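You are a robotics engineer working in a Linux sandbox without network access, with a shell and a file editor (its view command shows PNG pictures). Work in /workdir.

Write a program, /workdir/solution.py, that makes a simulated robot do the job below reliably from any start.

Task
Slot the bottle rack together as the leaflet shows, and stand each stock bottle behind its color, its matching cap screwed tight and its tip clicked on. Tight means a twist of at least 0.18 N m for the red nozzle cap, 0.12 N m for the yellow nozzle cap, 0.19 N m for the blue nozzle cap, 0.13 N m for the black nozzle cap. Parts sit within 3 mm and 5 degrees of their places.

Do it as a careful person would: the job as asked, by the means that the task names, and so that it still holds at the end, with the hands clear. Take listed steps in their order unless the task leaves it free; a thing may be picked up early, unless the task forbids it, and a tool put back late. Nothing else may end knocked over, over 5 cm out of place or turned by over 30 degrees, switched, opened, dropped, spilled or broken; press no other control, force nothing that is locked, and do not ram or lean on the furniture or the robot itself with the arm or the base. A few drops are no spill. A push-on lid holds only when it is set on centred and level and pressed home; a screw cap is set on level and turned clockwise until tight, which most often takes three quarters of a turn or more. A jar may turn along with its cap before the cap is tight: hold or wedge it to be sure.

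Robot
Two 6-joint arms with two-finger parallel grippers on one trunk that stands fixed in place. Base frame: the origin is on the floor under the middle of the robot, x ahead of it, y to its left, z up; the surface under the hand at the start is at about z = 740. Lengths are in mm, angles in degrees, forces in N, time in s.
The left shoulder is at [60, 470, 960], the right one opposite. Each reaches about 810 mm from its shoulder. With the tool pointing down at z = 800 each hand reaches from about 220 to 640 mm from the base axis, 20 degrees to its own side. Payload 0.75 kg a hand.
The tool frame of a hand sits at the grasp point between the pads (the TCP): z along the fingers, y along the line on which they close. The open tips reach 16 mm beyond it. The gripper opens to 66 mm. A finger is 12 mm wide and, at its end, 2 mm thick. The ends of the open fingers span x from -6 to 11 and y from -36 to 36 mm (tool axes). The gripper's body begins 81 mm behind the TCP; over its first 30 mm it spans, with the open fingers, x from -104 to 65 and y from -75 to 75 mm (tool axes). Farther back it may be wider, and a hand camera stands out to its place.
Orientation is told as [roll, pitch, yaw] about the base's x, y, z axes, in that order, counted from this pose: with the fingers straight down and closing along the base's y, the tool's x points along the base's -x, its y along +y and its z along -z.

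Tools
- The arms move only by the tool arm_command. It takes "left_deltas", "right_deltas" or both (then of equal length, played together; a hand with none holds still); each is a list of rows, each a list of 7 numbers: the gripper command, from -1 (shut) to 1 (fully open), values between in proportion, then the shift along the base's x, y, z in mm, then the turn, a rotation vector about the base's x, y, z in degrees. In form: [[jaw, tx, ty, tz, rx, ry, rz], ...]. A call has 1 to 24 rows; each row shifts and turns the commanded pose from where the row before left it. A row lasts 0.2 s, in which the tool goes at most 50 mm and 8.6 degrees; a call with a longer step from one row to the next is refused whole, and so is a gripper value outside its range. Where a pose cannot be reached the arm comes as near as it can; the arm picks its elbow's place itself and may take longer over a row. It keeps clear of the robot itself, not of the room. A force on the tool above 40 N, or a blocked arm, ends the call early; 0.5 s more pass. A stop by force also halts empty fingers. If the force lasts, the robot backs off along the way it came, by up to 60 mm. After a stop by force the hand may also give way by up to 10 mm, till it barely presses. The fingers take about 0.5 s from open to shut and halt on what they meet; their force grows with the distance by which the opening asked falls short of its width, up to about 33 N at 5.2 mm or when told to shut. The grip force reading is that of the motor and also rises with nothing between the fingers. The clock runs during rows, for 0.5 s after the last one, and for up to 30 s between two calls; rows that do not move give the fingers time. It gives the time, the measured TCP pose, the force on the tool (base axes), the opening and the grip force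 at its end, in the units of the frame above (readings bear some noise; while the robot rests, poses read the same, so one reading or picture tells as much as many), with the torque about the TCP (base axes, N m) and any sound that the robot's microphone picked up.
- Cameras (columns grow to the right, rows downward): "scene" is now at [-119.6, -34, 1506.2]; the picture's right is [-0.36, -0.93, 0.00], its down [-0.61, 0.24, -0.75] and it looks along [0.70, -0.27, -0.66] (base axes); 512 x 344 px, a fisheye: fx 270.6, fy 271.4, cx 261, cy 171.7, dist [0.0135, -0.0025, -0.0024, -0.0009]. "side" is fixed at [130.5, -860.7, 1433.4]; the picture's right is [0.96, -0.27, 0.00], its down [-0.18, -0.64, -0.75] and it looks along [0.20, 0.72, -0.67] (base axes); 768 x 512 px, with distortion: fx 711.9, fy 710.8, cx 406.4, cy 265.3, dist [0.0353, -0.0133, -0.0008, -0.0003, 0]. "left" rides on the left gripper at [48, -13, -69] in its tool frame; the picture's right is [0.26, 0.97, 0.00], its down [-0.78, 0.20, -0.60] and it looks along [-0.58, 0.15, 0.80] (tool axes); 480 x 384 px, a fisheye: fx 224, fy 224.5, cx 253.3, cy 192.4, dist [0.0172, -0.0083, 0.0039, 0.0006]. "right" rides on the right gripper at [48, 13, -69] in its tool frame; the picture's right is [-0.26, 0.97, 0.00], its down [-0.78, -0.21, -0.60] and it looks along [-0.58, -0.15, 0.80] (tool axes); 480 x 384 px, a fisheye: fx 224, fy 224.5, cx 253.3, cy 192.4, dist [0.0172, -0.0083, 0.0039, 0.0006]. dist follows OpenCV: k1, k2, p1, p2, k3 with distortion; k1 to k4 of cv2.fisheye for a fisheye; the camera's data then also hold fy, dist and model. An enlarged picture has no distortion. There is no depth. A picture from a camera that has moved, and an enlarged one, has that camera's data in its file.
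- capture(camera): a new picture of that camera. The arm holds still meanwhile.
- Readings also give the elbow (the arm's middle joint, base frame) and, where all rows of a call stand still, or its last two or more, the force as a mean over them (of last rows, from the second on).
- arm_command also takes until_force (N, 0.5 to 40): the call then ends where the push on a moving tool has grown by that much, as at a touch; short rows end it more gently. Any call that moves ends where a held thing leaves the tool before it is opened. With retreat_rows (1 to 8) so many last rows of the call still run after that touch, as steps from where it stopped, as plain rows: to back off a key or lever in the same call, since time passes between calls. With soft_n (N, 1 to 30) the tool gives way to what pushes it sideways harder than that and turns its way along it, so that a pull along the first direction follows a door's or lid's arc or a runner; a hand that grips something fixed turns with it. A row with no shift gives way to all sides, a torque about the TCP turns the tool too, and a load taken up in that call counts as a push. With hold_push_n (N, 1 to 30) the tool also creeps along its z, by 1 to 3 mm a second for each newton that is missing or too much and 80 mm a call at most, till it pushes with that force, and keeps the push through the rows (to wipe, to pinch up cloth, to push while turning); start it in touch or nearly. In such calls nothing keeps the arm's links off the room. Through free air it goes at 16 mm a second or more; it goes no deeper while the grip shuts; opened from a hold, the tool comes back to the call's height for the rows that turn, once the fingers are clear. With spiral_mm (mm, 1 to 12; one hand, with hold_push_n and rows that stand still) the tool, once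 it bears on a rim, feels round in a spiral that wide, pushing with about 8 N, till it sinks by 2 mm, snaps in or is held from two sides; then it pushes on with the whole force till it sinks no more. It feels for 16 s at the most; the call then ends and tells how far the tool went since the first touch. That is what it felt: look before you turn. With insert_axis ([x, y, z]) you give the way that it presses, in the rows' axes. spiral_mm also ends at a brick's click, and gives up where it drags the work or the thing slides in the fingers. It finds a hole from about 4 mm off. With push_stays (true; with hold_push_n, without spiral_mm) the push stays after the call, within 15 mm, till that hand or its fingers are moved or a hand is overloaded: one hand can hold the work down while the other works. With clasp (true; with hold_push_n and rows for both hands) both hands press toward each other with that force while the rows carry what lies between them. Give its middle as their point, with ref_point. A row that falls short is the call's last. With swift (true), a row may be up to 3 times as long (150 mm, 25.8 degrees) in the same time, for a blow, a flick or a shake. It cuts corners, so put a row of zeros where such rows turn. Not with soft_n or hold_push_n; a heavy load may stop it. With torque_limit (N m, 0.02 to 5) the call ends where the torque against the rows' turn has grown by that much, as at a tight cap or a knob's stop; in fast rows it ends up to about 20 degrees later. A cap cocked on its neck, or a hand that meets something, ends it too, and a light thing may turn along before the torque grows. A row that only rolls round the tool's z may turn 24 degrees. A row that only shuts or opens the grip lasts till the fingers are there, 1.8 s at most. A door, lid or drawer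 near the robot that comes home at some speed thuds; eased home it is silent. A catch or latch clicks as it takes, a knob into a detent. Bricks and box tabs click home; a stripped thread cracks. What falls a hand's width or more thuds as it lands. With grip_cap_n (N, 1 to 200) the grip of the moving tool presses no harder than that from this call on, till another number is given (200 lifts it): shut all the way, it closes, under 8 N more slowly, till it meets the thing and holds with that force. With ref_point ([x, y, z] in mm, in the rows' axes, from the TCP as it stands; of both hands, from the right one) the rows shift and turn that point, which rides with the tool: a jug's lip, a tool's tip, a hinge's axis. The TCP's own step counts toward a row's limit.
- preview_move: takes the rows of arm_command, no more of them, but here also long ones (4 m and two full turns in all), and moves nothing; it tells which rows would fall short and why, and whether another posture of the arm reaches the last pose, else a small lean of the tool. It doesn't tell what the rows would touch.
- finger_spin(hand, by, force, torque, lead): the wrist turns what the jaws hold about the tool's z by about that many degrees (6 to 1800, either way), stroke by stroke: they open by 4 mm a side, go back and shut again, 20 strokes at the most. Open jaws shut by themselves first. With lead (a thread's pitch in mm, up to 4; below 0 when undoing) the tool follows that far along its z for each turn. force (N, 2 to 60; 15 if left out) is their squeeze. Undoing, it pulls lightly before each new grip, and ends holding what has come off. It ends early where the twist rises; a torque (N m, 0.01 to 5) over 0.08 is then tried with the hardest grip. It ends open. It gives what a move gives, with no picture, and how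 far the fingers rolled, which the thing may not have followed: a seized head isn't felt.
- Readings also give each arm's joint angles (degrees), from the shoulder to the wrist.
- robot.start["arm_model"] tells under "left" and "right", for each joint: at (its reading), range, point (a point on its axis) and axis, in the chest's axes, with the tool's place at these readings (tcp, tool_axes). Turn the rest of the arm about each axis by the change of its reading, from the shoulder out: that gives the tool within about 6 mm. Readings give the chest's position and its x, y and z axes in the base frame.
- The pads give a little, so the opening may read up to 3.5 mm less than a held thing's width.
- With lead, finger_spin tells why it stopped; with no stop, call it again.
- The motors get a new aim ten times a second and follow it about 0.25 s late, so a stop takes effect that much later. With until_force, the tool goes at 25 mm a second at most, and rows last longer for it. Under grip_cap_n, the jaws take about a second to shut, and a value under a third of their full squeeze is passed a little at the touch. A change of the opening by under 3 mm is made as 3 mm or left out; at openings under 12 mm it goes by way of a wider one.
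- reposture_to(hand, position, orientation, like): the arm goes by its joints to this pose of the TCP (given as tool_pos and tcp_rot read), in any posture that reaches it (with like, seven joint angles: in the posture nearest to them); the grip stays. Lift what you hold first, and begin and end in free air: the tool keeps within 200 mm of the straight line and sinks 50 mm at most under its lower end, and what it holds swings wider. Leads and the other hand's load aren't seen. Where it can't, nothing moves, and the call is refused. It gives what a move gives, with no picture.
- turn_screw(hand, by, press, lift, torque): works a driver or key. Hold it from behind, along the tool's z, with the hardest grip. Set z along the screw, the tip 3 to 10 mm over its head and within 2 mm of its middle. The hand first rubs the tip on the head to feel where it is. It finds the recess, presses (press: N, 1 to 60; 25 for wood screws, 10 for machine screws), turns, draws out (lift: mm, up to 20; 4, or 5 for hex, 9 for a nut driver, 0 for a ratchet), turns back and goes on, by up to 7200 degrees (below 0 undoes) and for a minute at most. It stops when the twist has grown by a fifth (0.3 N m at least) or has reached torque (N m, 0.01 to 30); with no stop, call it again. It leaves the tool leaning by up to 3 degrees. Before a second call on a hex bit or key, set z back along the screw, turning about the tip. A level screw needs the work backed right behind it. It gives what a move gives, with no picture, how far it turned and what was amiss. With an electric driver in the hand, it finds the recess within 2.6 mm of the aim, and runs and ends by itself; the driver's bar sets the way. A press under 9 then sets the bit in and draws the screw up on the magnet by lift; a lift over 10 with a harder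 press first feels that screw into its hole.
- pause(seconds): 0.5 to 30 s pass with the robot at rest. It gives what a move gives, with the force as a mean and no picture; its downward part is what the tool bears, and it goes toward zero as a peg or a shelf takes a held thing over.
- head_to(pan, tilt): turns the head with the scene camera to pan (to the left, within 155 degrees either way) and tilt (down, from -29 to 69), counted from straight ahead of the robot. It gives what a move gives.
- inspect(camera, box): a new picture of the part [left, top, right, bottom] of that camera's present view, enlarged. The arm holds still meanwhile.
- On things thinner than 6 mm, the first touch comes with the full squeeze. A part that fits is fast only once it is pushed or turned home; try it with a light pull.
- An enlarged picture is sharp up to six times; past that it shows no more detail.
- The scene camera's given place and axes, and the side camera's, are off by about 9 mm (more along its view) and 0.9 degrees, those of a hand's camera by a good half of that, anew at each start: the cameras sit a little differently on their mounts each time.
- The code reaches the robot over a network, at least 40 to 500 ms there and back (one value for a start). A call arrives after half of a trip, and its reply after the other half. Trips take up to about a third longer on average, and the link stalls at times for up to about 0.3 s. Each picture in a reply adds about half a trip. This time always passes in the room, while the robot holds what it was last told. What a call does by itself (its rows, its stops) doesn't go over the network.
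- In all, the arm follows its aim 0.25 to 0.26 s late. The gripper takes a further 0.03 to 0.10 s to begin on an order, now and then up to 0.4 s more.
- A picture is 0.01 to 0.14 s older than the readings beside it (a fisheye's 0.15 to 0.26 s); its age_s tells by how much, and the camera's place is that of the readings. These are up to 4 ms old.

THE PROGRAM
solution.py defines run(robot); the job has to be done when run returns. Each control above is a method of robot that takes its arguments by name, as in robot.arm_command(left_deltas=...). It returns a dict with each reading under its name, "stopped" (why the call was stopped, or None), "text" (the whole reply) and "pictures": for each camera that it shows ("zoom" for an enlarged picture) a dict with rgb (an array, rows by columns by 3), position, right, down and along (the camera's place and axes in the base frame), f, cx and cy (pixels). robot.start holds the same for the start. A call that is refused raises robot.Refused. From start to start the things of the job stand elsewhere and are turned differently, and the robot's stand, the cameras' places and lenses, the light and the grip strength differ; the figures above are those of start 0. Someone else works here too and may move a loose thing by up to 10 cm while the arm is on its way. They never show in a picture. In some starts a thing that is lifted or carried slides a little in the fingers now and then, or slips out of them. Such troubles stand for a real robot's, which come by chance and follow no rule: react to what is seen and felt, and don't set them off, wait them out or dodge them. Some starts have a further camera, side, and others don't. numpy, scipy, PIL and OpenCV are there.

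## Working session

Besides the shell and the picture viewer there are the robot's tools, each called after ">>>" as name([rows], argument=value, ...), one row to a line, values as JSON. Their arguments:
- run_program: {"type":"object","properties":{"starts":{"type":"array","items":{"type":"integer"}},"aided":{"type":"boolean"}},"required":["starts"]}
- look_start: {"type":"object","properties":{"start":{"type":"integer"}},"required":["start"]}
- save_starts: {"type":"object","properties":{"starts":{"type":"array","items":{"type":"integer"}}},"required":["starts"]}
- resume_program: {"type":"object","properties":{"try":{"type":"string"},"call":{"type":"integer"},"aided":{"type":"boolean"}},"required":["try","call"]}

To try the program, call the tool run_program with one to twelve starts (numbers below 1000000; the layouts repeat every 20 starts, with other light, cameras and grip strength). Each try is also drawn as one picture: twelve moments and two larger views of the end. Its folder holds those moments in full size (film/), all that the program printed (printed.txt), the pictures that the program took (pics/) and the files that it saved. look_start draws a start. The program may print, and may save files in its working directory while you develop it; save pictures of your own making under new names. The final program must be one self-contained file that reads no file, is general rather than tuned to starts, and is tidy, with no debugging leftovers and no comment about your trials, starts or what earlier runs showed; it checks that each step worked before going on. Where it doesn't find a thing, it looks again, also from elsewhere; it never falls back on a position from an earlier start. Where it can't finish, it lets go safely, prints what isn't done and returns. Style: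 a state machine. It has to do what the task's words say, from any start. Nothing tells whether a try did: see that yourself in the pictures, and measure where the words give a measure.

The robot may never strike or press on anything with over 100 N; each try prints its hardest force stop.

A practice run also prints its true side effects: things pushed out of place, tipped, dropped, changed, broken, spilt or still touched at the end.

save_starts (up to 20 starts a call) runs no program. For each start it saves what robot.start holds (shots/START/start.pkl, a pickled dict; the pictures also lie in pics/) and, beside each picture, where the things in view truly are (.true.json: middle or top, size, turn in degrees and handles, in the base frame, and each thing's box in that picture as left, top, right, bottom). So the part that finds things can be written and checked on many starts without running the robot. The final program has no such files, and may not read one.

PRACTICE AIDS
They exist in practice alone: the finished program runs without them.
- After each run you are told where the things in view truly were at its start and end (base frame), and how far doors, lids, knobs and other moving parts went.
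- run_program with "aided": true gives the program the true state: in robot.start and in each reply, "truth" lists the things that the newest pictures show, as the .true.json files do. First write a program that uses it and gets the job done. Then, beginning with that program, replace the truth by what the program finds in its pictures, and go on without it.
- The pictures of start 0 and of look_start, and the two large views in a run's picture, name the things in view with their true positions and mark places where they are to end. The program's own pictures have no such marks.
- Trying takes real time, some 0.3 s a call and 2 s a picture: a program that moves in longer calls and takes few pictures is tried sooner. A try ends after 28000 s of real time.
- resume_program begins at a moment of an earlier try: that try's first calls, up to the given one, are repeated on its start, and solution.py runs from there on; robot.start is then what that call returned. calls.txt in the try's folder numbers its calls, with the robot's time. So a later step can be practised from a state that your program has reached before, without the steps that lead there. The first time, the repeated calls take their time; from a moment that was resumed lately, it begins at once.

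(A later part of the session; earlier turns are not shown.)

```bash
cd /workdir && cat src/e_world.py; sed -n 1,110p src/b_shapes.py
```

```text
# ---------------------------------------------------------------- what stands where

TABLE_TOP, MAT_TOP = 740.0, 748.0
TABLE_MIDDLE = vec(380, 0, TABLE_TOP)
PLANAR = [0, 1, 5]
CAMERA_SLACK = np.diag(vec(0.5, 0.5, 0.5, 0.15, 0.15, 0.15) ** 2)


def levelled(T, before):
    """The pose T with the height and tilt that the thing had before."""
    change = T[:3, :3] @ before[:3, :3].T
    return pose((T[0, 3], T[1, 3], before[2, 3]), rot_z(heading(change[:, 0])) @ before[:3, :3])


def covariance(spread, R=np.eye(3), lever=np.zeros(3)):
    """The covariance, in the base axes, of a pose that shifts along and turns about the axes R,
    which meet `lever` away from it."""
    axes = block_diag(R, R)
    axes[:3, 3:] = np.radians(np.cross(R.T, lever)).T
    return axes @ np.diag(np.square(spread)) @ axes.T


class Thing:
    """A part of the job. It rests by itself at `own`, or sits on a host at `seat`."""

    def __init__(self, kind, colour, shape):
        self.kind, self.colour, self.shape = kind, colour, shape
        self.name = f"{colour} {kind}" if colour else kind
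        self.round = isinstance(shape, Turned)
        self.own = self.resting = self.host = self.seat = self.last_seen = None
        self.riders, self.decoys, self.fast = [], [], False

    @property
    def T(self):
        return self.own if self.host is None else self.host.T @ self.seat

    @property
    def middle(self):
        return apply(self.T, self.shape.middle)

    @property
    def stands(self):
        return self.T[2, 2] > 0.9

    @property
    def known(self):
        return self.host.known if self.host else self.own is not None

    @property
    def lineage(self):
        """What carries it, from the table up, and itself."""
        return (self.host.lineage if self.host else []) + [self]

    def put(self, T):
        if self.host is None:
            self.own = T
        else:
            self.seat = inv(self.host.T) @ T

    def rest(self, T):
        self.forget()
        self.own = self.resting = T

    def mount(self, host, seat):
        self.forget()
        self.host, self.seat = host, seat
        host.riders.append(self)

    def forget(self):
        if self.known:
            self.last_seen = self.middle
        if self.host is not None:
            self.host.riders.remove(self)
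        self.own, self.host, self.fast = None, None, False

    def lookalikes(self):
        """Poses that are easily taken for the present one."""
        if self.host is None and (self.kind == "divider" or self.round and not self.stands):
            return [nudged(self.T, vec(0, 0, 0, 0, 0, 180), self.middle)]
        return []

    def parts(self, without=()):
        """Its shape and those of all that it carries."""
        return [(self.shape, np.eye(4))] + [(shape, rider.seat @ place) for rider in self.riders if rider not in without
                                            for shape, place in rider.parts(without)]

    def rests(self):
        """The ways in which it can rest on a level top, with its middle over the origin; standing first."""
        ways = [np.eye(3)] + ([rot_y(90)] if self.round else [] if self.kind == "base" else [rot_x(90), rot_x(-90)])
        return [pose(np.r_[-(R @ self.shape.middle)[:2], -round((self.shape.points @ R[2]).min() - 0.2) if k else 0], R)
                for k, R in enumerate(ways)]


class Table:
    """A map of the bare table top and of the leaflet behind the work, made from a view from the head."""

    CELL, LOW, HIGH = 3.0, vec(150, -600), vec(820, 780)

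    def __init__(self, view, camera, things):
        xs, ys = (np.arange(self.LOW[k], self.HIGH[k], self.CELL) for k in (0, 1))
        grid = np.dstack([*np.meshgrid(xs, ys, indexing="ij"), np.full((len(xs), len(ys)), TABLE_TOP)])
        uv = view.project(apply(inv(camera), grid))
        looks = view.sample(cv2.GaussianBlur(view.features, (0, 0), 1.2), uv)
        base = next(thing for thing in things if thing.kind == "base")
        covered = view.sample(hidden_by(view, camera, [Body(base.shape, base.T)], 4).astype(np.float32), uv)[..., 0]
        reach = base.shape.gap(apply(inv(base.T), grid.reshape(-1, 3))).reshape(uv.shape[:2])
        under = ((cv2.dilate(covered, np.ones((5, 5))) > 0) & (reach < 60)) | (reach < 18)
        miss = looks - np.median(looks[~under & (reach < 70)], axis=0)
        change = cv2.morphologyEx(looks, cv2.MORPH_GRADIENT, np.ones((3, 3))).max(-1)
        even = change < max(0.075, 2.5 * np.median(change[~under & (reach < 70)]))
        bare = even & (np.hypot(miss[..., 0], miss[..., 1]) < 0.09) & (miss[..., 2] > -0.55) & view.shows(uv)
        bare = cv2.morphologyEx((bare | under).astype(np.uint8), cv2.MORPH_OPEN, np.ones((7, 7)))
        _, labels = cv2.connectedComponents(bare, connectivity=4)
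        bare = (labels == np.bincount(labels[reach < 10]).argmax()).astype(np.uint8)
        self.bare = cv2.dilate(cv2.morphologyEx(bare, cv2.MORPH_CLOSE, np.ones((9, 9))), np.ones((3, 3))) > 0
        self.space = self.CELL * (cv2.distanceTransform(np.pad(self.bare, 1).astype(np.uint8), cv2.DIST_L2, 5)[1:-1, 1:-1] - 0.5)
        last = median_filter(xs[-1 - self.bare[::-1].argmax(0)] * self.bare.any(0), 9)
        foot = np.flatnonzero((last > base.T[0, 3] + 30) & (np.abs(np.roll(last, 6) - np.roll(last, -6)) < 24))
        self.far = np.full(len(ys), self.HIGH[0])
        if len(foot):
            nearest = foot[np.abs(ys[:, None] - ys[foot]).argmin(1)]
            self.far = np.where(np.abs(ys - ys[nearest]) < 150, last[nearest], self.far)
        for thing in things:
            beside = np.abs(ys - thing.middle[1]) < 40
            self.far[beside] = np.maximum(self.far[beside], thing.middle[0] + 35)

    def index(self, points):
        cell = np.rint((np.asarray(points)[..., :2] - self.LOW) / self.CELL).astype(int)
        return tuple(np.moveaxis(np.clip(cell, 0, np.array(self.bare.shape) - 1), -1, 0))

    def room(self, points):
        """How far the bare top reaches around the points."""
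        return self.space[self.index(points)]

    def floor(self, points):
        return np.where(self.bare[self.index(points)], TABLE_TOP, MAT_TOP)

    def before_leaflet(self, points):
        far = self.far[self.index(points)[1]]
        return np.where(far < self.HIGH[0] - 20, far + 0.25 * (points[..., 2] - TABLE_TOP) - points[..., 0], 1e3)


def spots_around(centre, reach, thing):
    """A grid of places for a thing's middle; `reach` is a radius or half the sides of a box."""
    step = spot_stride(thing.shape)
    half = np.ones(2) * reach
    offsets = np.dstack(np.meshgrid(*[np.arange(-h, h + step, step) for h in half])).reshape(-1, 2)
    if np.isscalar(reach):
        offsets = offsets[np.linalg.norm(offsets, axis=1) <= reach]
    return np.asarray(centre[:2]) + offsets


def find(view, camera, thing, spots, others, rests=None, count=1, hidden=None):
    """The best poses for the thing on the spots, each with a verdict from 0 to 1."""
    hidden = hidden_by(view, camera, others) if hidden is None else hidden
    found = []
    for rest in rests or thing.rests():
        for T in candidates(view, camera, thing.shape, rest, spots, hidden, 2 * count + 4):
            body = Body(thing.shape, T, vec(6, 6, 0.5, 0.3, 0.3, 8))
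            refine([view], camera, [body] + others, None, (8, 5, 3, 2.5))
            points, materials, weights = stencil(thing.shape, body.T, camera[:3, 3])
            uv = view.project(apply(inv(camera), points))
            open_to_view = view.shows(uv, 0) & (view.sample(hidden.astype(np.float32), uv[None]).ravel() < 0.5)
            inside = open_to_view & (weights > 0)
            colour = view.odds_at(uv[open_to_view], materials[open_to_view]) @ weights[open_to_view] / max(weights[inside].sum(), 0.5)
            if body.seen >= 8:
                found.append((math.sqrt(max(colour, 0) * body.agreement * body.seen / (body.seen + 3)), levelled(body.T, T)))
    best = []
    for verdict, T in sorted(found, key=lambda item: -item[0]):
        if all(np.linalg.norm(apply(T, thing.shape.middle) - apply(U, thing.shape.middle)) > 25 for _, U in best):
            best.append((verdict, T))
    return best[:count]


def in_sight(view, camera, T, shape, farthest=1500.0):
    local = apply(inv(camera) @ T, shape.middle)
    distance = np.linalg.norm(local)
    slack = 0.6 * shape.radius * view.focal[0] / max(distance, 1.0)
    return local[2] > -shape.radius and distance < farthest and bool(view.shows(view.project(local), -slack))


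def matched(bodies):
    return sum(body.seen * (body.agreement - 0.4) for body in bodies if body.spread is not None)


class Survey:
    """A Kalman filter over the errors of arms and head and the places of the untouched things."""

    def __init__(self, eyes, things):
        self.blocks, spreads = {}, []
        for owner in eyes + things:
            spread = owner.doubt if owner in eyes else vec(30, 30, 6)
            self.blocks[owner] = np.arange(len(spread)) + sum(map(len, spreads))
            spreads.append(spread)
        self.P = np.diag(np.concatenate(spreads) ** 2)

    def correct(self, H, S, offset, posterior):
        gain = self.P @ H.T @ np.linalg.inv(S)
        step = gain @ offset
        self.P = self.P - gain @ (S - posterior) @ gain.T
        for owner, block in self.blocks.items():
            if isinstance(owner, Thing):
                owner.own = pose(owner.own[:3, 3] + (*step[block][:2], 0), rot_z(step[block][2]) @ owner.own[:3, :3])
            else:
                owner.error = owner.error + step[block]

    def seat_camera(self, arm, view):
        """Finds how the camera sits on the hand, from the outline of the open fingers."""
        block, expected = self.blocks[arm][11:], arm.eye()
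        H = np.eye(len(self.P))[block]
        S = H @ self.P @ H.T + 1e-3 * np.eye(6)
        fingers = Body(fingers_shape(round(arm.read("opening"), 1)), np.eye(4), np.full(6, 0.01))
        step, _ = search(view, expected, patches(view, expected, [fingers], [0]), expected[:3, 3], S, rounds=6)
        camera = inv(nudged(np.eye(4), step, expected[:3, 3])) @ expected
        camera, posterior = refine([view], camera, [fingers], S, (6, 3, 2), [expected, np.eye(4)], noise=1.5)
        if fingers.agreement < 0.5:
            return False
        self.correct(H, S, deviation(camera, expected), posterior[:6, :6])
        return True

    def absorb(self, eye, view, things, farthest=1500.0):
        """Takes in one picture. Returns the things that it confirmed."""
        expected = eye.camera(view)
        around = [thing for thing in things if in_sight(view, expected, thing.T, thing.shape)]
        marks = [thing for thing in around if thing in self.blocks and in_sight(view, expected, thing.T, thing.shape, farthest)]
        lever = np.stack([deviation(eye.camera(view, eye.error + 0.01 * e), expected) / 0.01 for e in np.eye(len(eye.error))], 1)
        starts = [expected]
        while marks:
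            H = np.zeros((6 * len(marks) + 6, len(self.P)))
            H[:6, self.blocks[eye]] = lever
            for slot, thing in enumerate(marks, 1):
                H[6 * slot + np.array(PLANAR), self.blocks[thing]] = 1
            S = H @ self.P @ H.T + block_diag(CAMERA_SLACK, *[covariance(footing_spread(0.3, 0.2))] * len(marks))

            def scene(camera):
                bodies = [Body(thing.shape, thing.T, np.ones(6) if thing in marks else None) for thing in marks + [t for t in around if t not in marks]]
                if isinstance(eye, Arm):
                    bodies.append(eye.fingers())
                    bodies[-1].T = camera @ inv(expected) @ bodies[-1].T
                return bodies

            if len(starts) == 1:
                spread = S[:6, :6] + np.diag([S[6, 6], S[7, 7], 1, 0, 0, 0]).clip(0, 150)
                step, _ = search(view, expected, patches(view, expected, scene(expected), range(len(marks))), expected[:3, 3], spread, rounds=7)
                starts.append(inv(nudged(np.eye(4), step, expected[:3, 3])) @ expected)
            fits = []
            for start in starts:
                bodies = scene(start)
                fits.append((bodies, *refine([view], start, bodies, S, (10, 6, 4, 2.5), [expected] + [t.T for t in marks], noise=2.0)))
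            bodies, camera, posterior = max(fits, key=lambda fit: matched(fit[0]))
            good = [thing for thing, body in zip(marks, bodies) if body.seen >= 8 and body.agreement > 0.6]
            if len(good) == len(marks):
                offset = np.concatenate([deviation(camera, expected)] + [deviation(b.T, t.T) for t, b in zip(marks, bodies)])
                if offset @ np.linalg.solve(S, offset) > 60 + 8 * len(marks):
                    return []
                self.correct(H, S, offset, posterior)
                return marks
            marks, starts = good, [camera, expected]
        return []


def footing_spread(shift, twist):
    """How far a standing thing may be from where it is thought to be."""
    return vec(shift, shift, 0.5, 0.3, 0.3, twist)


# ---------------------------------------------------------------- solid models

PINE, WALNUT, RED, YELLOW, BLUE, BLACK, WHITE, TABLE, OPEN, SHEEN, MOTLEY = range(11)
COLORS = {"red": RED, "yellow": YELLOW, "blue": BLUE, "black": BLACK}


class Faceted:
    """A union of convex pieces, with the straight edges that a camera can follow. `blocks` are boxes
    that enclose it; `labels` are (left, right, bottom, top, material) on its face toward -y."""

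    def __init__(self, material, pieces, edges, blocks=(), labels=(), step=2.0):
        self.material, self.blocks, self.labels = material, np.array(blocks, float), labels
        width = max(len(piece) for piece in pieces)
        self.planes = np.array([list(piece) + [piece[0]] * (width - len(piece)) for piece in pieces], np.float32)
        points, tangents = [], []
        for a, b in edges:
            a, b = vec(*a), vec(*b)
            n = max(1, int(np.linalg.norm(b - a) / step))
            points += [a + (b - a) * (i + 0.5) / n for i in range(n)]
            tangents += [(b - a) / n] * n
        self.points, self.tangents = np.array(points), np.array(tangents)
        corners = np.array(edges, float).reshape(-1, 3)
        self.middle = (corners.min(0) + corners.max(0)) / 2
        self.radius = np.linalg.norm(corners - self.middle, axis=1).max() + 2

    def outline(self, eye):
        return self.points, self.tangents

    def cast(self, eye, rays):
        """Distance to the first hit, and its material and normal."""
        normals = self.planes[..., :3]
        slope = (rays.astype(np.float32) @ normals.reshape(-1, 3).T).reshape(len(rays), *normals.shape[:2])
        slope[np.abs(slope) < 1e-7] = 1e-7
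        t = (self.planes[..., 3] - normals @ eye).astype(np.float32) / slope
        entries = np.where(slope < 0, t, -np.inf)
        enter = entries.max(2)
        leave = np.where(slope > 0, t, np.inf).min(2)
        enter = np.where((enter < leave) & (enter > 0), enter, np.inf)
        rows, piece = np.arange(len(rays)), enter.argmin(1)
        depth, normal = enter[rows, piece], normals[piece, entries[rows, piece].argmax(1)]
        material = np.full(len(rays), self.material)
        x, _, z = (eye + rays * np.minimum(depth, 1e4)[:, None]).T
        for left, right, bottom, top, paint in self.labels:
            material[(normal[:, 1] < -0.9) & (left < x) & (x < right) & (bottom < z) & (z < top)] = paint
        if self.labels:
            material[(normal[:, 1] < -0.9) & (rays[:, 1] < 0.3)] = SHEEN
        return depth, material, normal

    def gap(self, points):
        """How far the points lie outside."""
        return box_gap(np.maximum(self.blocks[:, :1] - points, points - self.blocks[:, 1:]))


def box_gap(excess):
    return (np.linalg.norm(np.maximum(excess, 0), axis=-1) + np.minimum(excess.max(-1), 0)).min(0)


def box_planes(low, high):
    return [(*(-np.eye(3)[k]), -low[k]) for k in range(3)] + [(*np.eye(3)[k], high[k]) for k in range(3)]


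def notched_plate(half, y, z, top=(), bottom=(), bevel=0.25):
    """Pieces and edges of a plate along x; each notch is (middle, width, depth)."""
    notches = sorted([(*n, True) for n in top] + [(*n, False) for n in bottom])
    pieces, start = [], -half
    for middle, width, depth, on_top in notches:
        pieces.append(box_planes((start, y[0], z[0]), (middle - width / 2, y[1], z[1])))
        low, high = (z[0], z[1] - depth) if on_top else (z[0] + depth, z[1])
        pieces.append(box_planes((middle - width / 2 - 1, y[0], low), (middle + width / 2 + 1, y[1], high)))
        start = middle + width / 2
    pieces.append(box_planes((start, y[0], z[0]), (half, y[1], z[1])))
    end, z0, z1 = half - bevel, z[0] + bevel, z[1] - bevel
    ring = [(-end, z0)]
    for middle, width, depth in sorted(bottom):
        w = width / 2 + bevel
        ring += [(middle - w, z0), (middle - w, z0 + depth), (middle + w, z0 + depth), (middle + w, z0)]
    ring += [(end, z0), (end, z1)]
    for middle, width, depth in sorted(top, reverse=True):
        w = width / 2 + bevel
        ring += [(middle + w, z1), (middle + w, z1 - depth), (middle - w, z1 - depth), (middle - w, z1)]
    ring.append((-end, z1))
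    faces = (y[0] + bevel, y[1] - bevel)
    edges = [((a[0], face, a[1]), (b[0], face, b[1])) for a, b in zip(ring, ring[1:] + ring[:1]) for face in faces]
    edges += [((x, faces[0], h), (x, faces[1], h)) for x, h in ring]
    return pieces, edges


class Turned:
    """A body of revolution about z. Each profile row is radius, height, the material up to
    the next row, and whether the circle there shows as an edge. `drums` (radius, top) enclose it."""

    def __init__(self, material, profile, drums, step=1.0):
        self.material, self.drums, self.step = material, np.array(drums, float), step
        table = np.array(profile, float)
        self.r0, self.z0, self.r1, self.z1 = table[:-1, 0], table[:-1, 1], table[1:, 0], table[1:, 1]
        self.materials = table[:-1, 2].astype(int)
        self.middle = vec(0, 0, (table[:, 1].min() + table[:, 1].max()) / 2)
        self.radius = np.hypot(table[:, 0], table[:, 1] - self.middle[2]).max() + 2
        points, tangents, faces, drawn = [], [], [], []
        for k, (r, z, _, shows) in enumerate(profile[1:-1], 1):
            a = np.arange(0, 2 * math.pi, step / r)
            outward = np.c_[np.cos(a), np.sin(a), np.zeros(len(a))]
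            points.append(r * outward + z * UP)
            tangents.append(np.cross(UP, outward) * step)
            faces.append([(self.z1[j] - self.z0[j]) * outward - (self.r1[j] - self.r0[j]) * UP for j in (k - 1, k)])
            drawn += [bool(shows)] * len(a)
        self.points, self.tangents, self.faces, self.drawn = np.vstack(points), np.vstack(tangents), np.hstack(faces), np.array(drawn)
```

```bash
cd /workdir && cat exp/x_catch.py; sed -n 110,245p src/b_shapes.py; cat tmp/lg.sh; cat tmp/sub.py
```

```text
def experiment(job, state):
    hands, arm, scene = job.hands, job.arm, job.scene
    notch, top = 27.3, 53.0
    res = collections.defaultdict(list)
    def slack(fit, s, pitch):
        level = fit.height
        for x in (1, 5):
            arm.relax()
            fit.go(level - 0.5, 1.5, True, along=s * x, pitch=pitch)
    def skim(fit, s, pitch):
        level = fit.height
        fit.go(level + 1.0, along=fit.offset[0] + s, pitch=pitch)
        fit.go(level + 0.8, 1.5, along=4 * s, pitch=pitch)
    def loaded(fit, s, pitch):
        level, extra = fit.height, np.zeros(2)
        for x in (-2, -0.5, 1, 2.5, 3):
            fit.go(level - 1.5, 2.5, True, along=s * x + extra[0], across=extra[1], pitch=pitch)
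            extra += 0.8 * (vec(s * x, 0) - fit.offset[:2])
            if fit.height < level - 1.5: break
    ways = dict(slack=(slack, -13), skim=(skim, 28), loaded=(loaded, -9), slackplus=(slack, 22))
    for x in (STATIONS[0], STATIONS[2], STATIONS[4]):
        seat = pose((x, 0, GROOVE_FLOOR), rot_z(90))
        try:
            fit = hands.approach(arm, scene.base, seat, top + 28, HALF_SPAN, along=-6)
            hands.enter_slots(fit, top, -6)
            for name in list(ways) * 3:
                f, pitch = ways[name]; s = -np.sign(pitch); a0 = -5 * s
                if arm.strain(arm.solve(fit.tool(notch + 8, along=a0, pitch=pitch))) == math.inf: res[name].append('far'); continue
                note('TRY', name)
                fit.go(notch + 4, 5, along=a0)
                fit.go(notch + 6, 5, along=a0, pitch=pitch)
                fit.look(); B = scene.base.T
                fit.go(notch + 3, 3, along=a0, pitch=pitch)
                fit.go(notch - 2.5, 2.5, True, along=a0, pitch=pitch)
                level = fit.height
                f(fit, s, pitch)
                at = fit.offset[0]
                fit.go(level - 3.5, 2, along=at + s, pitch=pitch)
                arm.move(fit.tool(level - 4.5, along=at + s, pitch=pitch / 2), fit.tool(level - 7, along=at + s / 2), fit.tool(level - 10, along=at), pace=1.5, touching=True)
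                note('  untilt', fit.offset.round(1)); h = fit.height
                fit.go(h - 1, along=fit.offset[0])
                fit.look()
                res[name].append('%s%.0f/%.0f/%.0f' % ('+' if h < 22.5 else '-', h, at, np.linalg.norm((scene.base.T @ seat - B @ seat)[:3, 3])))
                fit.go(notch + 3, 3, along=fit.offset[0], across=fit.offset[1])
            fit.go(notch + 4, 5, along=-5)
            fit.go(top + 28, 8, along=-5)
        except Trouble as t:
            print(t); hands.withdraw(arm)
        for k in res: res[k].append('|')
    for k, v in res.items(): print(k, ' '.join(v))

    def outline(self, eye):
        use = self.drawn | ((self.faces * (eye - self.points)).sum(-1).prod(0) < 0)
        points, tangents = [self.points[use]], [self.tangents[use]]
        bearing, distance = math.atan2(eye[1], eye[0]), math.hypot(eye[0], eye[1]) + 1e-9
        for r0, z0, r1, z1 in zip(self.r0, self.z0, self.r1, self.z1):
            if z1 - z0 < 0.5:
                continue
            grazing = (r0 + (r1 - r0) * (eye[2] - z0) / (z1 - z0)) / distance
            if abs(grazing) < 1:
                n = max(1, int(math.hypot(r1 - r0, z1 - z0) / self.step))
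                for a in (bearing - math.acos(grazing), bearing + math.acos(grazing)):
                    low, high = vec(r0 * math.cos(a), r0 * math.sin(a), z0), vec(r1 * math.cos(a), r1 * math.sin(a), z1)
                    points.append(low + np.outer((np.arange(n) + 0.5) / n, high - low))
                    tangents.append(np.tile((high - low) / n, (n, 1)))
        return np.vstack(points), np.vstack(tangents)

    def cast(self, eye, rays):
        dr, dz = self.r1 - self.r0, self.z1 - self.z0
        dz = np.where(np.abs(dz) < 0.01, 0.01, dz)
        k = dr / dz
        base, rate = self.r0 + k * (eye[2] - self.z0), rays[:, 2:] * k
        a = (rays[:, :2] ** 2).sum(1)[:, None] - rate ** 2
        b = (rays[:, :2] @ eye[:2])[:, None] - rate * base
        square = b * b - a * (eye[:2] @ eye[:2] - base ** 2)
        root = np.sqrt(np.maximum(square, 0))
        t = np.stack([-b - root, -b + root]) / np.where(np.abs(a) < 1e-12, 1e-12, a)
        share = (eye[2] + t * rays[:, 2:] - self.z0) / dz
        t = np.where((square > 0) & (share >= 0) & (share <= 1) & (t > 0), t, np.inf).min(0)
        part = t.argmin(1)
        t = t[np.arange(len(rays)), part]
        outward = eye[:2] + rays[:, :2] * np.where(np.isfinite(t), t, 0)[:, None]
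        outward /= np.linalg.norm(outward, axis=1, keepdims=True) + 1e-9
        normal = np.c_[outward * dz[part, None], -dr[part]] / np.hypot(dr, dz)[part, None]
        return t, self.materials[part], normal

    def gap(self, points):
        height = np.maximum(points[:, 2] - self.drums[:, 1:], -points[:, 2])
        return box_gap(np.dstack([np.hypot(points[:, 0], points[:, 1]) - self.drums[:, :1], height]))


def hull_planes(points):
    return [(*row[:3], -row[3]) for row in np.unique(ConvexHull(points).equations.round(5), axis=0)]


@functools.lru_cache(maxsize=64)
def fingers_shape(opening, margin=0.0):
    """Both fingers in the tool's frame, fattened outward by `margin`."""
    pieces, edges = [], []
    for side in (-1, 1):
        def section(back):
            inner = opening / 2 - 0.2 + 0.09 * back
            outer = inner + 1.15 + 0.303 * back
            near, far = 8.93 + 0.216 * back, -1.0 - 0.343 * back
            return [(x, side * y, FINGER_END - back) for x, y in ((near, inner), (far, inner), (far, outer), (near, outer))]

        end = section(0)
        knuckle = [(x, side * (opening / 2 + y), z) for y in (4.5, 27)
                   for x, z in ((18, -27), (30, -41), (33.5, -48), (30, -56), (24, -80), (-24, -80), (-24, -45))]
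        for corners in (end + section(66), knuckle):
            pieces.append([(*p[:3], p[3] + (margin if p[1] * side > -0.9 else 0)) for p in hull_planes(corners)])
        edges += [(end[0], end[1]), (end[3], section(30)[3]), (end[1], section(52)[1])]
    shape = Faceted(BLACK, pieces, edges, step=1.0)
    shape.middle, shape.radius = vec(0, 0, -30), 200.0
    return shape


@functools.lru_cache(maxsize=64)
def hand_beads(opening):
    """Balls (x, y, z, radius) that fill the fingers, the gripper's body and the camera, in the tool's frame."""
    beads = []
    for back in (1, 6, 11, 17, 24, 32, 41, 51, 62):
        r = 0.6 + 0.15 * back
        across = np.linspace(-1 - 0.343 * back + r, 8.9 + 0.216 * back - r, 3)
        beads += [(x, side * (opening / 2 + 0.09 * back + r), FINGER_END - back, r) for x in across for side in (-1, 1)]
    knuckles = ((8, -34), (22, -48), (0, -52), (-14, -54), (16, -68), (-14, -70))
    beads += [(x, side * (opening / 2 + 16), z, 12) for x, z in knuckles for side in (-1, 1)]
    beads += [(x, y, -88, 13) for x in (-14, 14) for y in np.linspace(-64, 64, 8)]
    beads += [(x, y, z, 16) for x, z in ((-52, -122), (-74, -118), (-95, -114)) for y in (-10, 10)]
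    beads += [(x, 0, z, 14) for x, z in ((-35, -97), (-60, -97), (-90, -95))]
    beads += [(54, y, -77, 13) for y in (-15, 0, 15)]
    return np.array(beads + [(0, 0, z, 40) for z in (-120, -160, -200)], float)


FINGER_END, FINGER_MIDDLE = 16.0, 4.0
PITCH, SLOT, HALF_SPAN = 57.0, 6.8, 28.5
FLOOR_TOP, GROOVE_FLOOR, RACK_TOP = 12.0, 9.0, 62.0
STATIONS = [PITCH * k for k in range(-2, 3)]
CELLS = {name: PITCH * (k - 1.5) for k, name in enumerate(COLORS)}
DIVIDER_HEIGHT, RAIL_HEIGHT, BOTTLE_HEIGHT, CAP_HEIGHT, TIP_HEIGHT = 53.0, 50.0, 106.0, 33.5, 18.7


def rack_base_shape():
    floor = notched_plate(132, (-48, 48), (0, FLOOR_TOP), top=[(x, SLOT, FLOOR_TOP - GROOVE_FLOOR) for x in STATIONS])
    wall = notched_plate(132, (HALF_SPAN - 3, HALF_SPAN + 3), (FLOOR_TOP, RACK_TOP), top=[(x, SLOT, 25.7) for x in STATIONS])
    blocks = [((-132, -48, 0), (132, 48, FLOOR_TOP)), ((-132, HALF_SPAN - 3, 0), (132, HALF_SPAN + 3, RACK_TOP))]
    return Faceted(PINE, floor[0] + wall[0], floor[1] + wall[1], blocks)


def divider_shape():
    pieces, edges = notched_plate(44, (-3, 3), (0, DIVIDER_HEIGHT), [(-HALF_SPAN, SLOT, 28)], [(HALF_SPAN, SLOT, 28.3)])
    return Faceted(WALNUT, pieces, edges, [((-44, -3, 0), (44, 3, DIVIDER_HEIGHT))], step=1.0)


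def rail_shape():
    pieces, edges = notched_plate(132, (-3, 3), (0, RAIL_HEIGHT), bottom=[(x, SLOT, 24.5) for x in STATIONS])
    labels = [(-114, 114, 26.5, 47.5, WHITE)]
    for name, x in CELLS.items():
        labels += [(x - 25.5, x + 25.5, 28.5, 45.3, COLORS[name]), (x - 14.8, x + 14.8, 6, 20, COLORS[name])]
    for left, right, bottom, top, _ in labels[1:]:
        ring = [(left, -3, bottom), (right, -3, bottom), (right, -3, top), (left, -3, top)]
        edges += zip(ring, ring[1:] + ring[:1])
    return Faceted(PINE, pieces, edges, [((-132, -3, 0), (132, 3, RAIL_HEIGHT))], labels, step=1.5)


def bottle_shape(c):
    return Turned(c, [(0, 0, WHITE, 0), (21.5, 0, WHITE, 0), (23.4, 2, WHITE, 0), (23.4, 14, c, 1), (23.4, 79, WHITE, 1),
                      (23.4, 84, WHITE, 0), (21.8, 87.5, WHITE, 0), (13, 93, WHITE, 0), (13, BOTTLE_HEIGHT, WHITE, 0),
                      (11.8, BOTTLE_HEIGHT, MOTLEY, 1), (11.8, 92, MOTLEY, 0), (0, 92, MOTLEY, 0)], [(23.4, 85), (20.5, 89), (13, BOTTLE_HEIGHT)])


def cap_shape(c):
    return Turned(c, [(0, 0, c, 0), (16.2, 0, c, 1), (16.2, 13, c, 1), (7.2, 13, c, 0), (4.6, 18.5, c, 0), (3, 18.5, c, 0),
                      (3, 27, c, 0), (1.7, CAP_HEIGHT, c, 1), (0, CAP_HEIGHT, c, 0)],
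                  [(16.3, 13), (7, 18.5), (3, CAP_HEIGHT)], step=0.6)


def tip_shape(c):
    return Turned(c, [(0, 0, c, 0), (6.25, 0, c, 1), (6.25, 15, c, 0), (5.6, 17, c, 0), (4.2, TIP_HEIGHT - 0.2, c, 1),
                      (0, TIP_HEIGHT, c, 0)], [(6.25, TIP_HEIGHT)], step=0.5)


BASE, DIVIDER, RAIL = rack_base_shape(), divider_shape(), rail_shape()
BOTTLE = {name: bottle_shape(c) for name, c in COLORS.items()}
CAP = {name: cap_shape(c) for name, c in COLORS.items()}
TIP = {name: tip_shape(c) for name, c in COLORS.items()}
#!/bin/bash
# lg.sh run from to [width]
awk -F'[][ ]' -v a=$2 -v b=$3 '$2>=a && $2<=b' /workdir/runs/$1/log.txt | grep -v "REPLY [a-z_]* {.stops so far.: .[^:]*}" | cut -c1-${4:-200}
def sub(p,*pairs):
    p='/workdir/'+p; s=open(p).read()
    for a,b in zip(pairs[::2],pairs[1::2]):
        assert a in s,(p,a); s=s.replace(a,b)
    open(p,'w').write(s)
def between(p,a,b,new):
    p='/workdir/'+p; s=open(p).read(); i=s.index(a); j=s.index(b,i) if b else len(s); open(p,'w').write(s[:i]+new+s[j:])
```

```bash
cd /workdir && cat exp/dev.py; ls runs | tail -30; cat tmp/cw.py
```

```text
import pickle, time, io, base64, zlib, traceback
np.set_printoptions(precision=2, suppress=True, linewidth=220)
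DEV = dict(calls=0, n=0, clock=0, log=None, resume=None, stop=None, sounds=[])
def note(*a):
    if DEV['log'] is None: DEV['log'] = open('log.txt', 'w')
    print('[%d %.0f]' % (DEV['calls'], DEV['clock']), *a, file=DEV['log'], flush=True)
def heard(link, control, reply):
    DEV['calls'] += 1; DEV['clock'] = reply.get('clock', DEV['clock'])
    DEV['truth'] = reply.get('truth') or DEV.get('truth')
    extra = {k: v for k, v in reply.items() if not k.startswith(('left', 'right', 'chest', 'head', 'clock', 'text', 'pictures', 'truth', 'stops so far')) and v}
    if extra: note('   REPLY', control, extra)
    lines = [l for l in reply.get('text', '').split('\n') if any(w in l.lower() for w in ('click', 'thud', 'crack', 'sound', 'heard', 'short'))]
    if lines: note('   TEXT', lines)
def dev_overlay(view, camera, bodies, k=2):
    im = cv2.resize(view.rgb[:, :, ::-1], None, fx=k, fy=k, interpolation=cv2.INTER_CUBIC)
    for i, b in enumerate(bodies):
        if b.spread is None: continue
        e = visible_edges(view, camera, bodies, i)
        if not len(e['local']): continue
        uv = view.project(apply(inv(camera) @ b.T, e['local']))
        sc, pl = edge_evidence(view, uv, e, 3); ok = ((sc > 0.1) & (abs(pl) < 1.5)).any(1)
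        for (u, v), o in zip((uv + .5) * k - .5, ok): cv2.circle(im, (int(round(u)), int(round(v))), 1, (0, 255, 0) if o else (255, 0, 255), -1)
    return im
def seen(scene, arm, view, best, expected, chain, fits):
    camera, bodies, free, slid = best
    s = ' | '.join('%s %.2f/%d %s' % (t.name, b.agreement, b.seen, deviation(expected @ inv(camera) @ b.T, t.T).round(1)) for t, b in zip(chain, free))
    if arm.held: s += ' | HELD %.2f/%d %s' % (free[-1].agreement, free[-1].seen, deviation(arm.eye() @ inv(camera) @ free[-1].T, arm.first_grip).round(1)) + ' SLID' * slid
    note('  look', s, [round(matched(f[2])) for f in fits])
    cv2.imwrite('o%04d.jpg' % DEV['calls'], dev_overlay(view, camera, bodies), [cv2.IMWRITE_JPEG_QUALITY, 85])
def truths():
    t = DEV.get('truth') or []
    return t.get('things', t) if isinstance(t, dict) else t
def compare(scene, arm, chain):
    """held thing's middle relative to the host: estimate minus truth, in the rack's axes"""
    if not (truths() and arm.held and chain): return
    def true(thing, at):
        c = [vec(*x['centre']) for x in truths() if x.get('centre') and thing.kind in x['name'].split() and (not thing.colour or thing.colour in x['name'])]
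        c = [p for p in c if np.linalg.norm(p - at) < 25]
        return min(c, key=lambda p: np.linalg.norm(p - at)) if c else None
    a, b = apply(arm.load, arm.held.shape.middle), chain[-1].middle
    A, B = true(arm.held, a), true(chain[-1], b)
    if A is not None and B is not None:
        first = apply(arm.tool() @ arm.first_grip, arm.held.shape.middle)
        note('  BIAS', arm.held.kind, (((a - b) - (A - B)) @ scene.base.T[:3, :3]).round(1), (((first - b) - (A - B)) @ scene.base.T[:3, :3]).round(1))
def audit(job, colour):
    t = {x['name']: x for x in truths()}
    b, r = t.get('bottle rack base'), t.get(colour + ' stock bottle')
    if b and r:
        B = job.scene.base.T; yaw = b['yaw'] + 180 * round(wrap(heading(B[:3, 0]) - b['yaw']) / 180)
        note('  TRUE', colour, ((vec(*r['centre']) - b['centre']) @ rot_z(yaw) - (CELLS[colour], 0, 34)).round(1))
def moved(arm, before, old, aims, path, way, touching):
    with open('moves.pkl', 'ab') as f: pickle.dump((DEV['calls'], arm.name, arm.held and arm.held.kind, touching, before, old, np.array(aims), path[-1], arm.q, arm.drift.copy(), way), f)
def plain(job):
    T = job.scene.things; ix = lambda t: None if t is None else T.index(t)
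    things = [dict(own=t.own, resting=t.resting, host=ix(t.host), seat=t.seat, last_seen=t.last_seen, fast=t.fast) for t in T]
    arms = [dict({k: v for k, v in a.__dict__.items() if k not in ('link', 'chain', 'held', 'fitting')}, held=ix(a.held)) for a in job.hands.arms]
    tb = job.scene.table
    return dict(things=things, arms=arms, head=(job.head.error, job.head.cast), table=tb and (np.packbits(tb.bare), tb.bare.shape, tb.far), part=ix(job.part),
                arm=job.arm and job.arm.name, step=job.step and (job.step.title, [ix(p) for p in job.step.parts], ix(job.step.host), job.step.seat),
                tries=dict(job.tries), doubtful=[ix(t) for t in job.doubtful], calls=DEV['calls'], start=DEV['start'])
def restore(job, d):
    T = job.scene.things; th = lambda i: None if i is None else T[i]
    for t, s in zip(T, d['things']):
        t.__dict__.update(s); t.host = th(s['host'])
        if t.host: t.host.riders.append(t)
    for a, s in zip(job.hands.arms, d['arms']): a.__dict__.update(s); a.held = th(s['held']); a.first_grip = s.get('first_grip', s.get('grip'))
    job.head.error, job.head.cast = d['head']
    if d['table']:
        tb = job.scene.table = Table.__new__(Table); bits, shape, tb.far = d['table']
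        tb.bare = np.unpackbits(bits)[:shape[0] * shape[1]].reshape(shape) > 0
        tb.space = tb.CELL * (cv2.distanceTransform(np.pad(tb.bare, 1).astype(np.uint8), cv2.DIST_L2, 5)[1:-1, 1:-1] - 0.5)
    job.part = th(d['part']); job.arm = d['arm'] and getattr(job.hands, d['arm']); job.tries.update(d.get('tries', {'surveyed': 1})); job.doubtful = {T[i] for i in d['doubtful']}
    if d['step']: job.step = Step(d['step'][0], [T[i] for i in d['step'][1]], th(d['step'][2]), pose((0, 0, TIGHT_CAP)) if d['step'][3] is None else d['step'][3])
    DEV['calls'] = d['calls']
class Enough(Exception): pass
def checkpoint(job, state):
    note('STATE', state.name, job.step.title if job.step and state.name != 'CHOOSE' else '', job.trouble if state.name == 'RECOVER' else '')
    if state.name != 'RECOVER': pickle.dump((state.name, plain(job)), open('state_%04d.pkl' % DEV['calls'], 'wb'))
    if DEV['stop'] and DEV['stop'](job, state): raise Enough
def slim(start):
    out = {k: v for k, v in start.items() if k not in ('truth', 'pictures', 'text')}
    out['pictures'] = {k: dict(p, rgb=p['rgb'][::8, ::8].copy()) for k, p in start['pictures'].items() if k != 'side'}
    return out
def develop(robot):
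    state = State.SURVEY
    if DEV['resume']:
        class Proxy:
            def __getattr__(s, k): return getattr(robot, k)
        here = np.r_[robot.start['left_tool_pos'], robot.start['right_tool_pos']]
        name, d = pickle.loads(zlib.decompress(base64.b64decode(DEV['resume'])))
        p = Proxy(); p.start = DEV['start'] = d['start']; job = Job(p); job.link.reading = robot.start; restore(job, d); state = State[name]
    else:
        DEV['start'] = slim(robot.start); job = Job(robot)
    try: experiment(job, state) if 'experiment' in globals() else job.run(state)
    except Enough: pass
    except Exception: note(traceback.format_exc()); print(traceback.format_exc()[-600:])
    note('END')
017_start126
017_start129
017_start133
017_start135
018_start121
019_start121
020_start121
021_start121
022_start121
023_start121
024_start140
024_start142
024_start145
024_start147
024_start151
024_start156
025_start161
025_start163
025_start164
025_start166
025_start168
025_start169
025_start171
025_start173
025_start174
025_start176
025_start178
025_start179
026_start179
027_start179
import re,glob,sys,numpy as np
for run in sys.argv[1:]:
    tot=ok=0; out=[]
    for f in sorted(glob.glob(f'/workdir/runs/{run}_start*/log.txt')):
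        L=[l for l in open(f) if ' go ' in l or 'STATE' in l or 'wriggle' in l]; s=''
        for i,l in enumerate(L):
            if re.search(r'go 23.8 al-[23].5 pi-5',l) and 'pi-5' in L[i-1] and (' 30.3 ' in L[i-1]):
                seq=[]
                for m in L[i:]:
                    if 'pi-5' not in m or ' 36.3 ' in m: break
                    seq.append(np.array(re.search(r'\[([^\]]*)\] \[',m[m.index('go'):]).group(1).split(),float))
                good=seq[-1][2]<23.1; tot+=1; ok+=good
                s+=(str(len(seq)) if good else 'J' if seq[-1][2]>31 else 'x')
        out.append(f.split('start')[1][:3]+':'+s)
    print(run,ok,tot,' '.join(out))
```

```bash
cd /workdir && ls exp runs runs/026_start179 | head -150 | tr '\n' ' '; grep -l "spiral" -r exp runs/*/*.py runs/*/calls.txt 2>/dev/null | head; grep -l "hold_push" -r exp runs/*/*.py runs/*/calls.txt 2>/dev/null | head -20
```

```text
exp: dev.py e1.py e10.py e2.py e3.py e4.py e5.py e6.py e7.py e8.py e9.py lib0.py lib1.py x1.py x2.py x3.py x_catch.py  runs: 002_start6 003_start6 004_start6 005_start6 006_start26 006_start6 007_start6 008_start6 009_start0 009_start13 009_start3 010_start0 010_start13 010_start3 011_start14 011_start4 011_start8 011_start9 012_start9 013_start13 013_start15 013_start9 014_start0 014_start13 014_start14 014_start15 014_start9 015_start11 015_start13 015_start20 016_start100 016_start102 016_start103 016_start105 016_start108 016_start110 016_start112 016_start114 016_start117 016_start119 017_start112 017_start121 017_start126 017_start129 017_start133 017_start135 018_start121 019_start121 020_start121 021_start121 022_start121 023_start121 024_start140 024_start142 024_start145 024_start147 024_start151 024_start156 025_start161 025_start163 025_start164 025_start166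 025_start168 025_start169 025_start171 025_start173 025_start174 025_start176 025_start178 025_start179 026_start179 027_start179  runs/026_start179: calls.txt film film.png log.txt moves.pkl o0068.jpg o0070.jpg o0076.jpg o0084.jpg o0092.jpg o0099.jpg o0107.jpg o0115.jpg o0122.jpg o0130.jpg o0138.jpg o0145.jpg o0153.jpg o0161.jpg o0169.jpg o0171.jpg o0181.jpg o0189.jpg o0197.jpg o0204.jpg o0212.jpg o0220.jpg o0227.jpg o0235.jpg o0243.jpg o0250.jpg o0258.jpg o0266.jpg o0274.jpg o0276.jpg o0284.jpg o0292.jpg o0300.jpg o0307.jpg o0315.jpg o0323.jpg o0330.jpg o0338.jpg o0346.jpg o0353.jpg o0361.jpg o0369.jpg pics printed.txt solution.py exp/e6.py
runs/012_start9/solution.py
exp/e8.py
exp/e7.py
exp/e6.py
exp/e9.py
runs/012_start9/solution.py
runs/013_start13/solution.py
runs/013_start15/solution.py
runs/013_start9/solution.py
runs/014_start0/solution.py
runs/014_start13/solution.py
runs/014_start14/solution.py
runs/014_start15/solution.py
runs/014_start9/solution.py
runs/015_start11/solution.py
runs/015_start13/solution.py
runs/015_start20/solution.py
```

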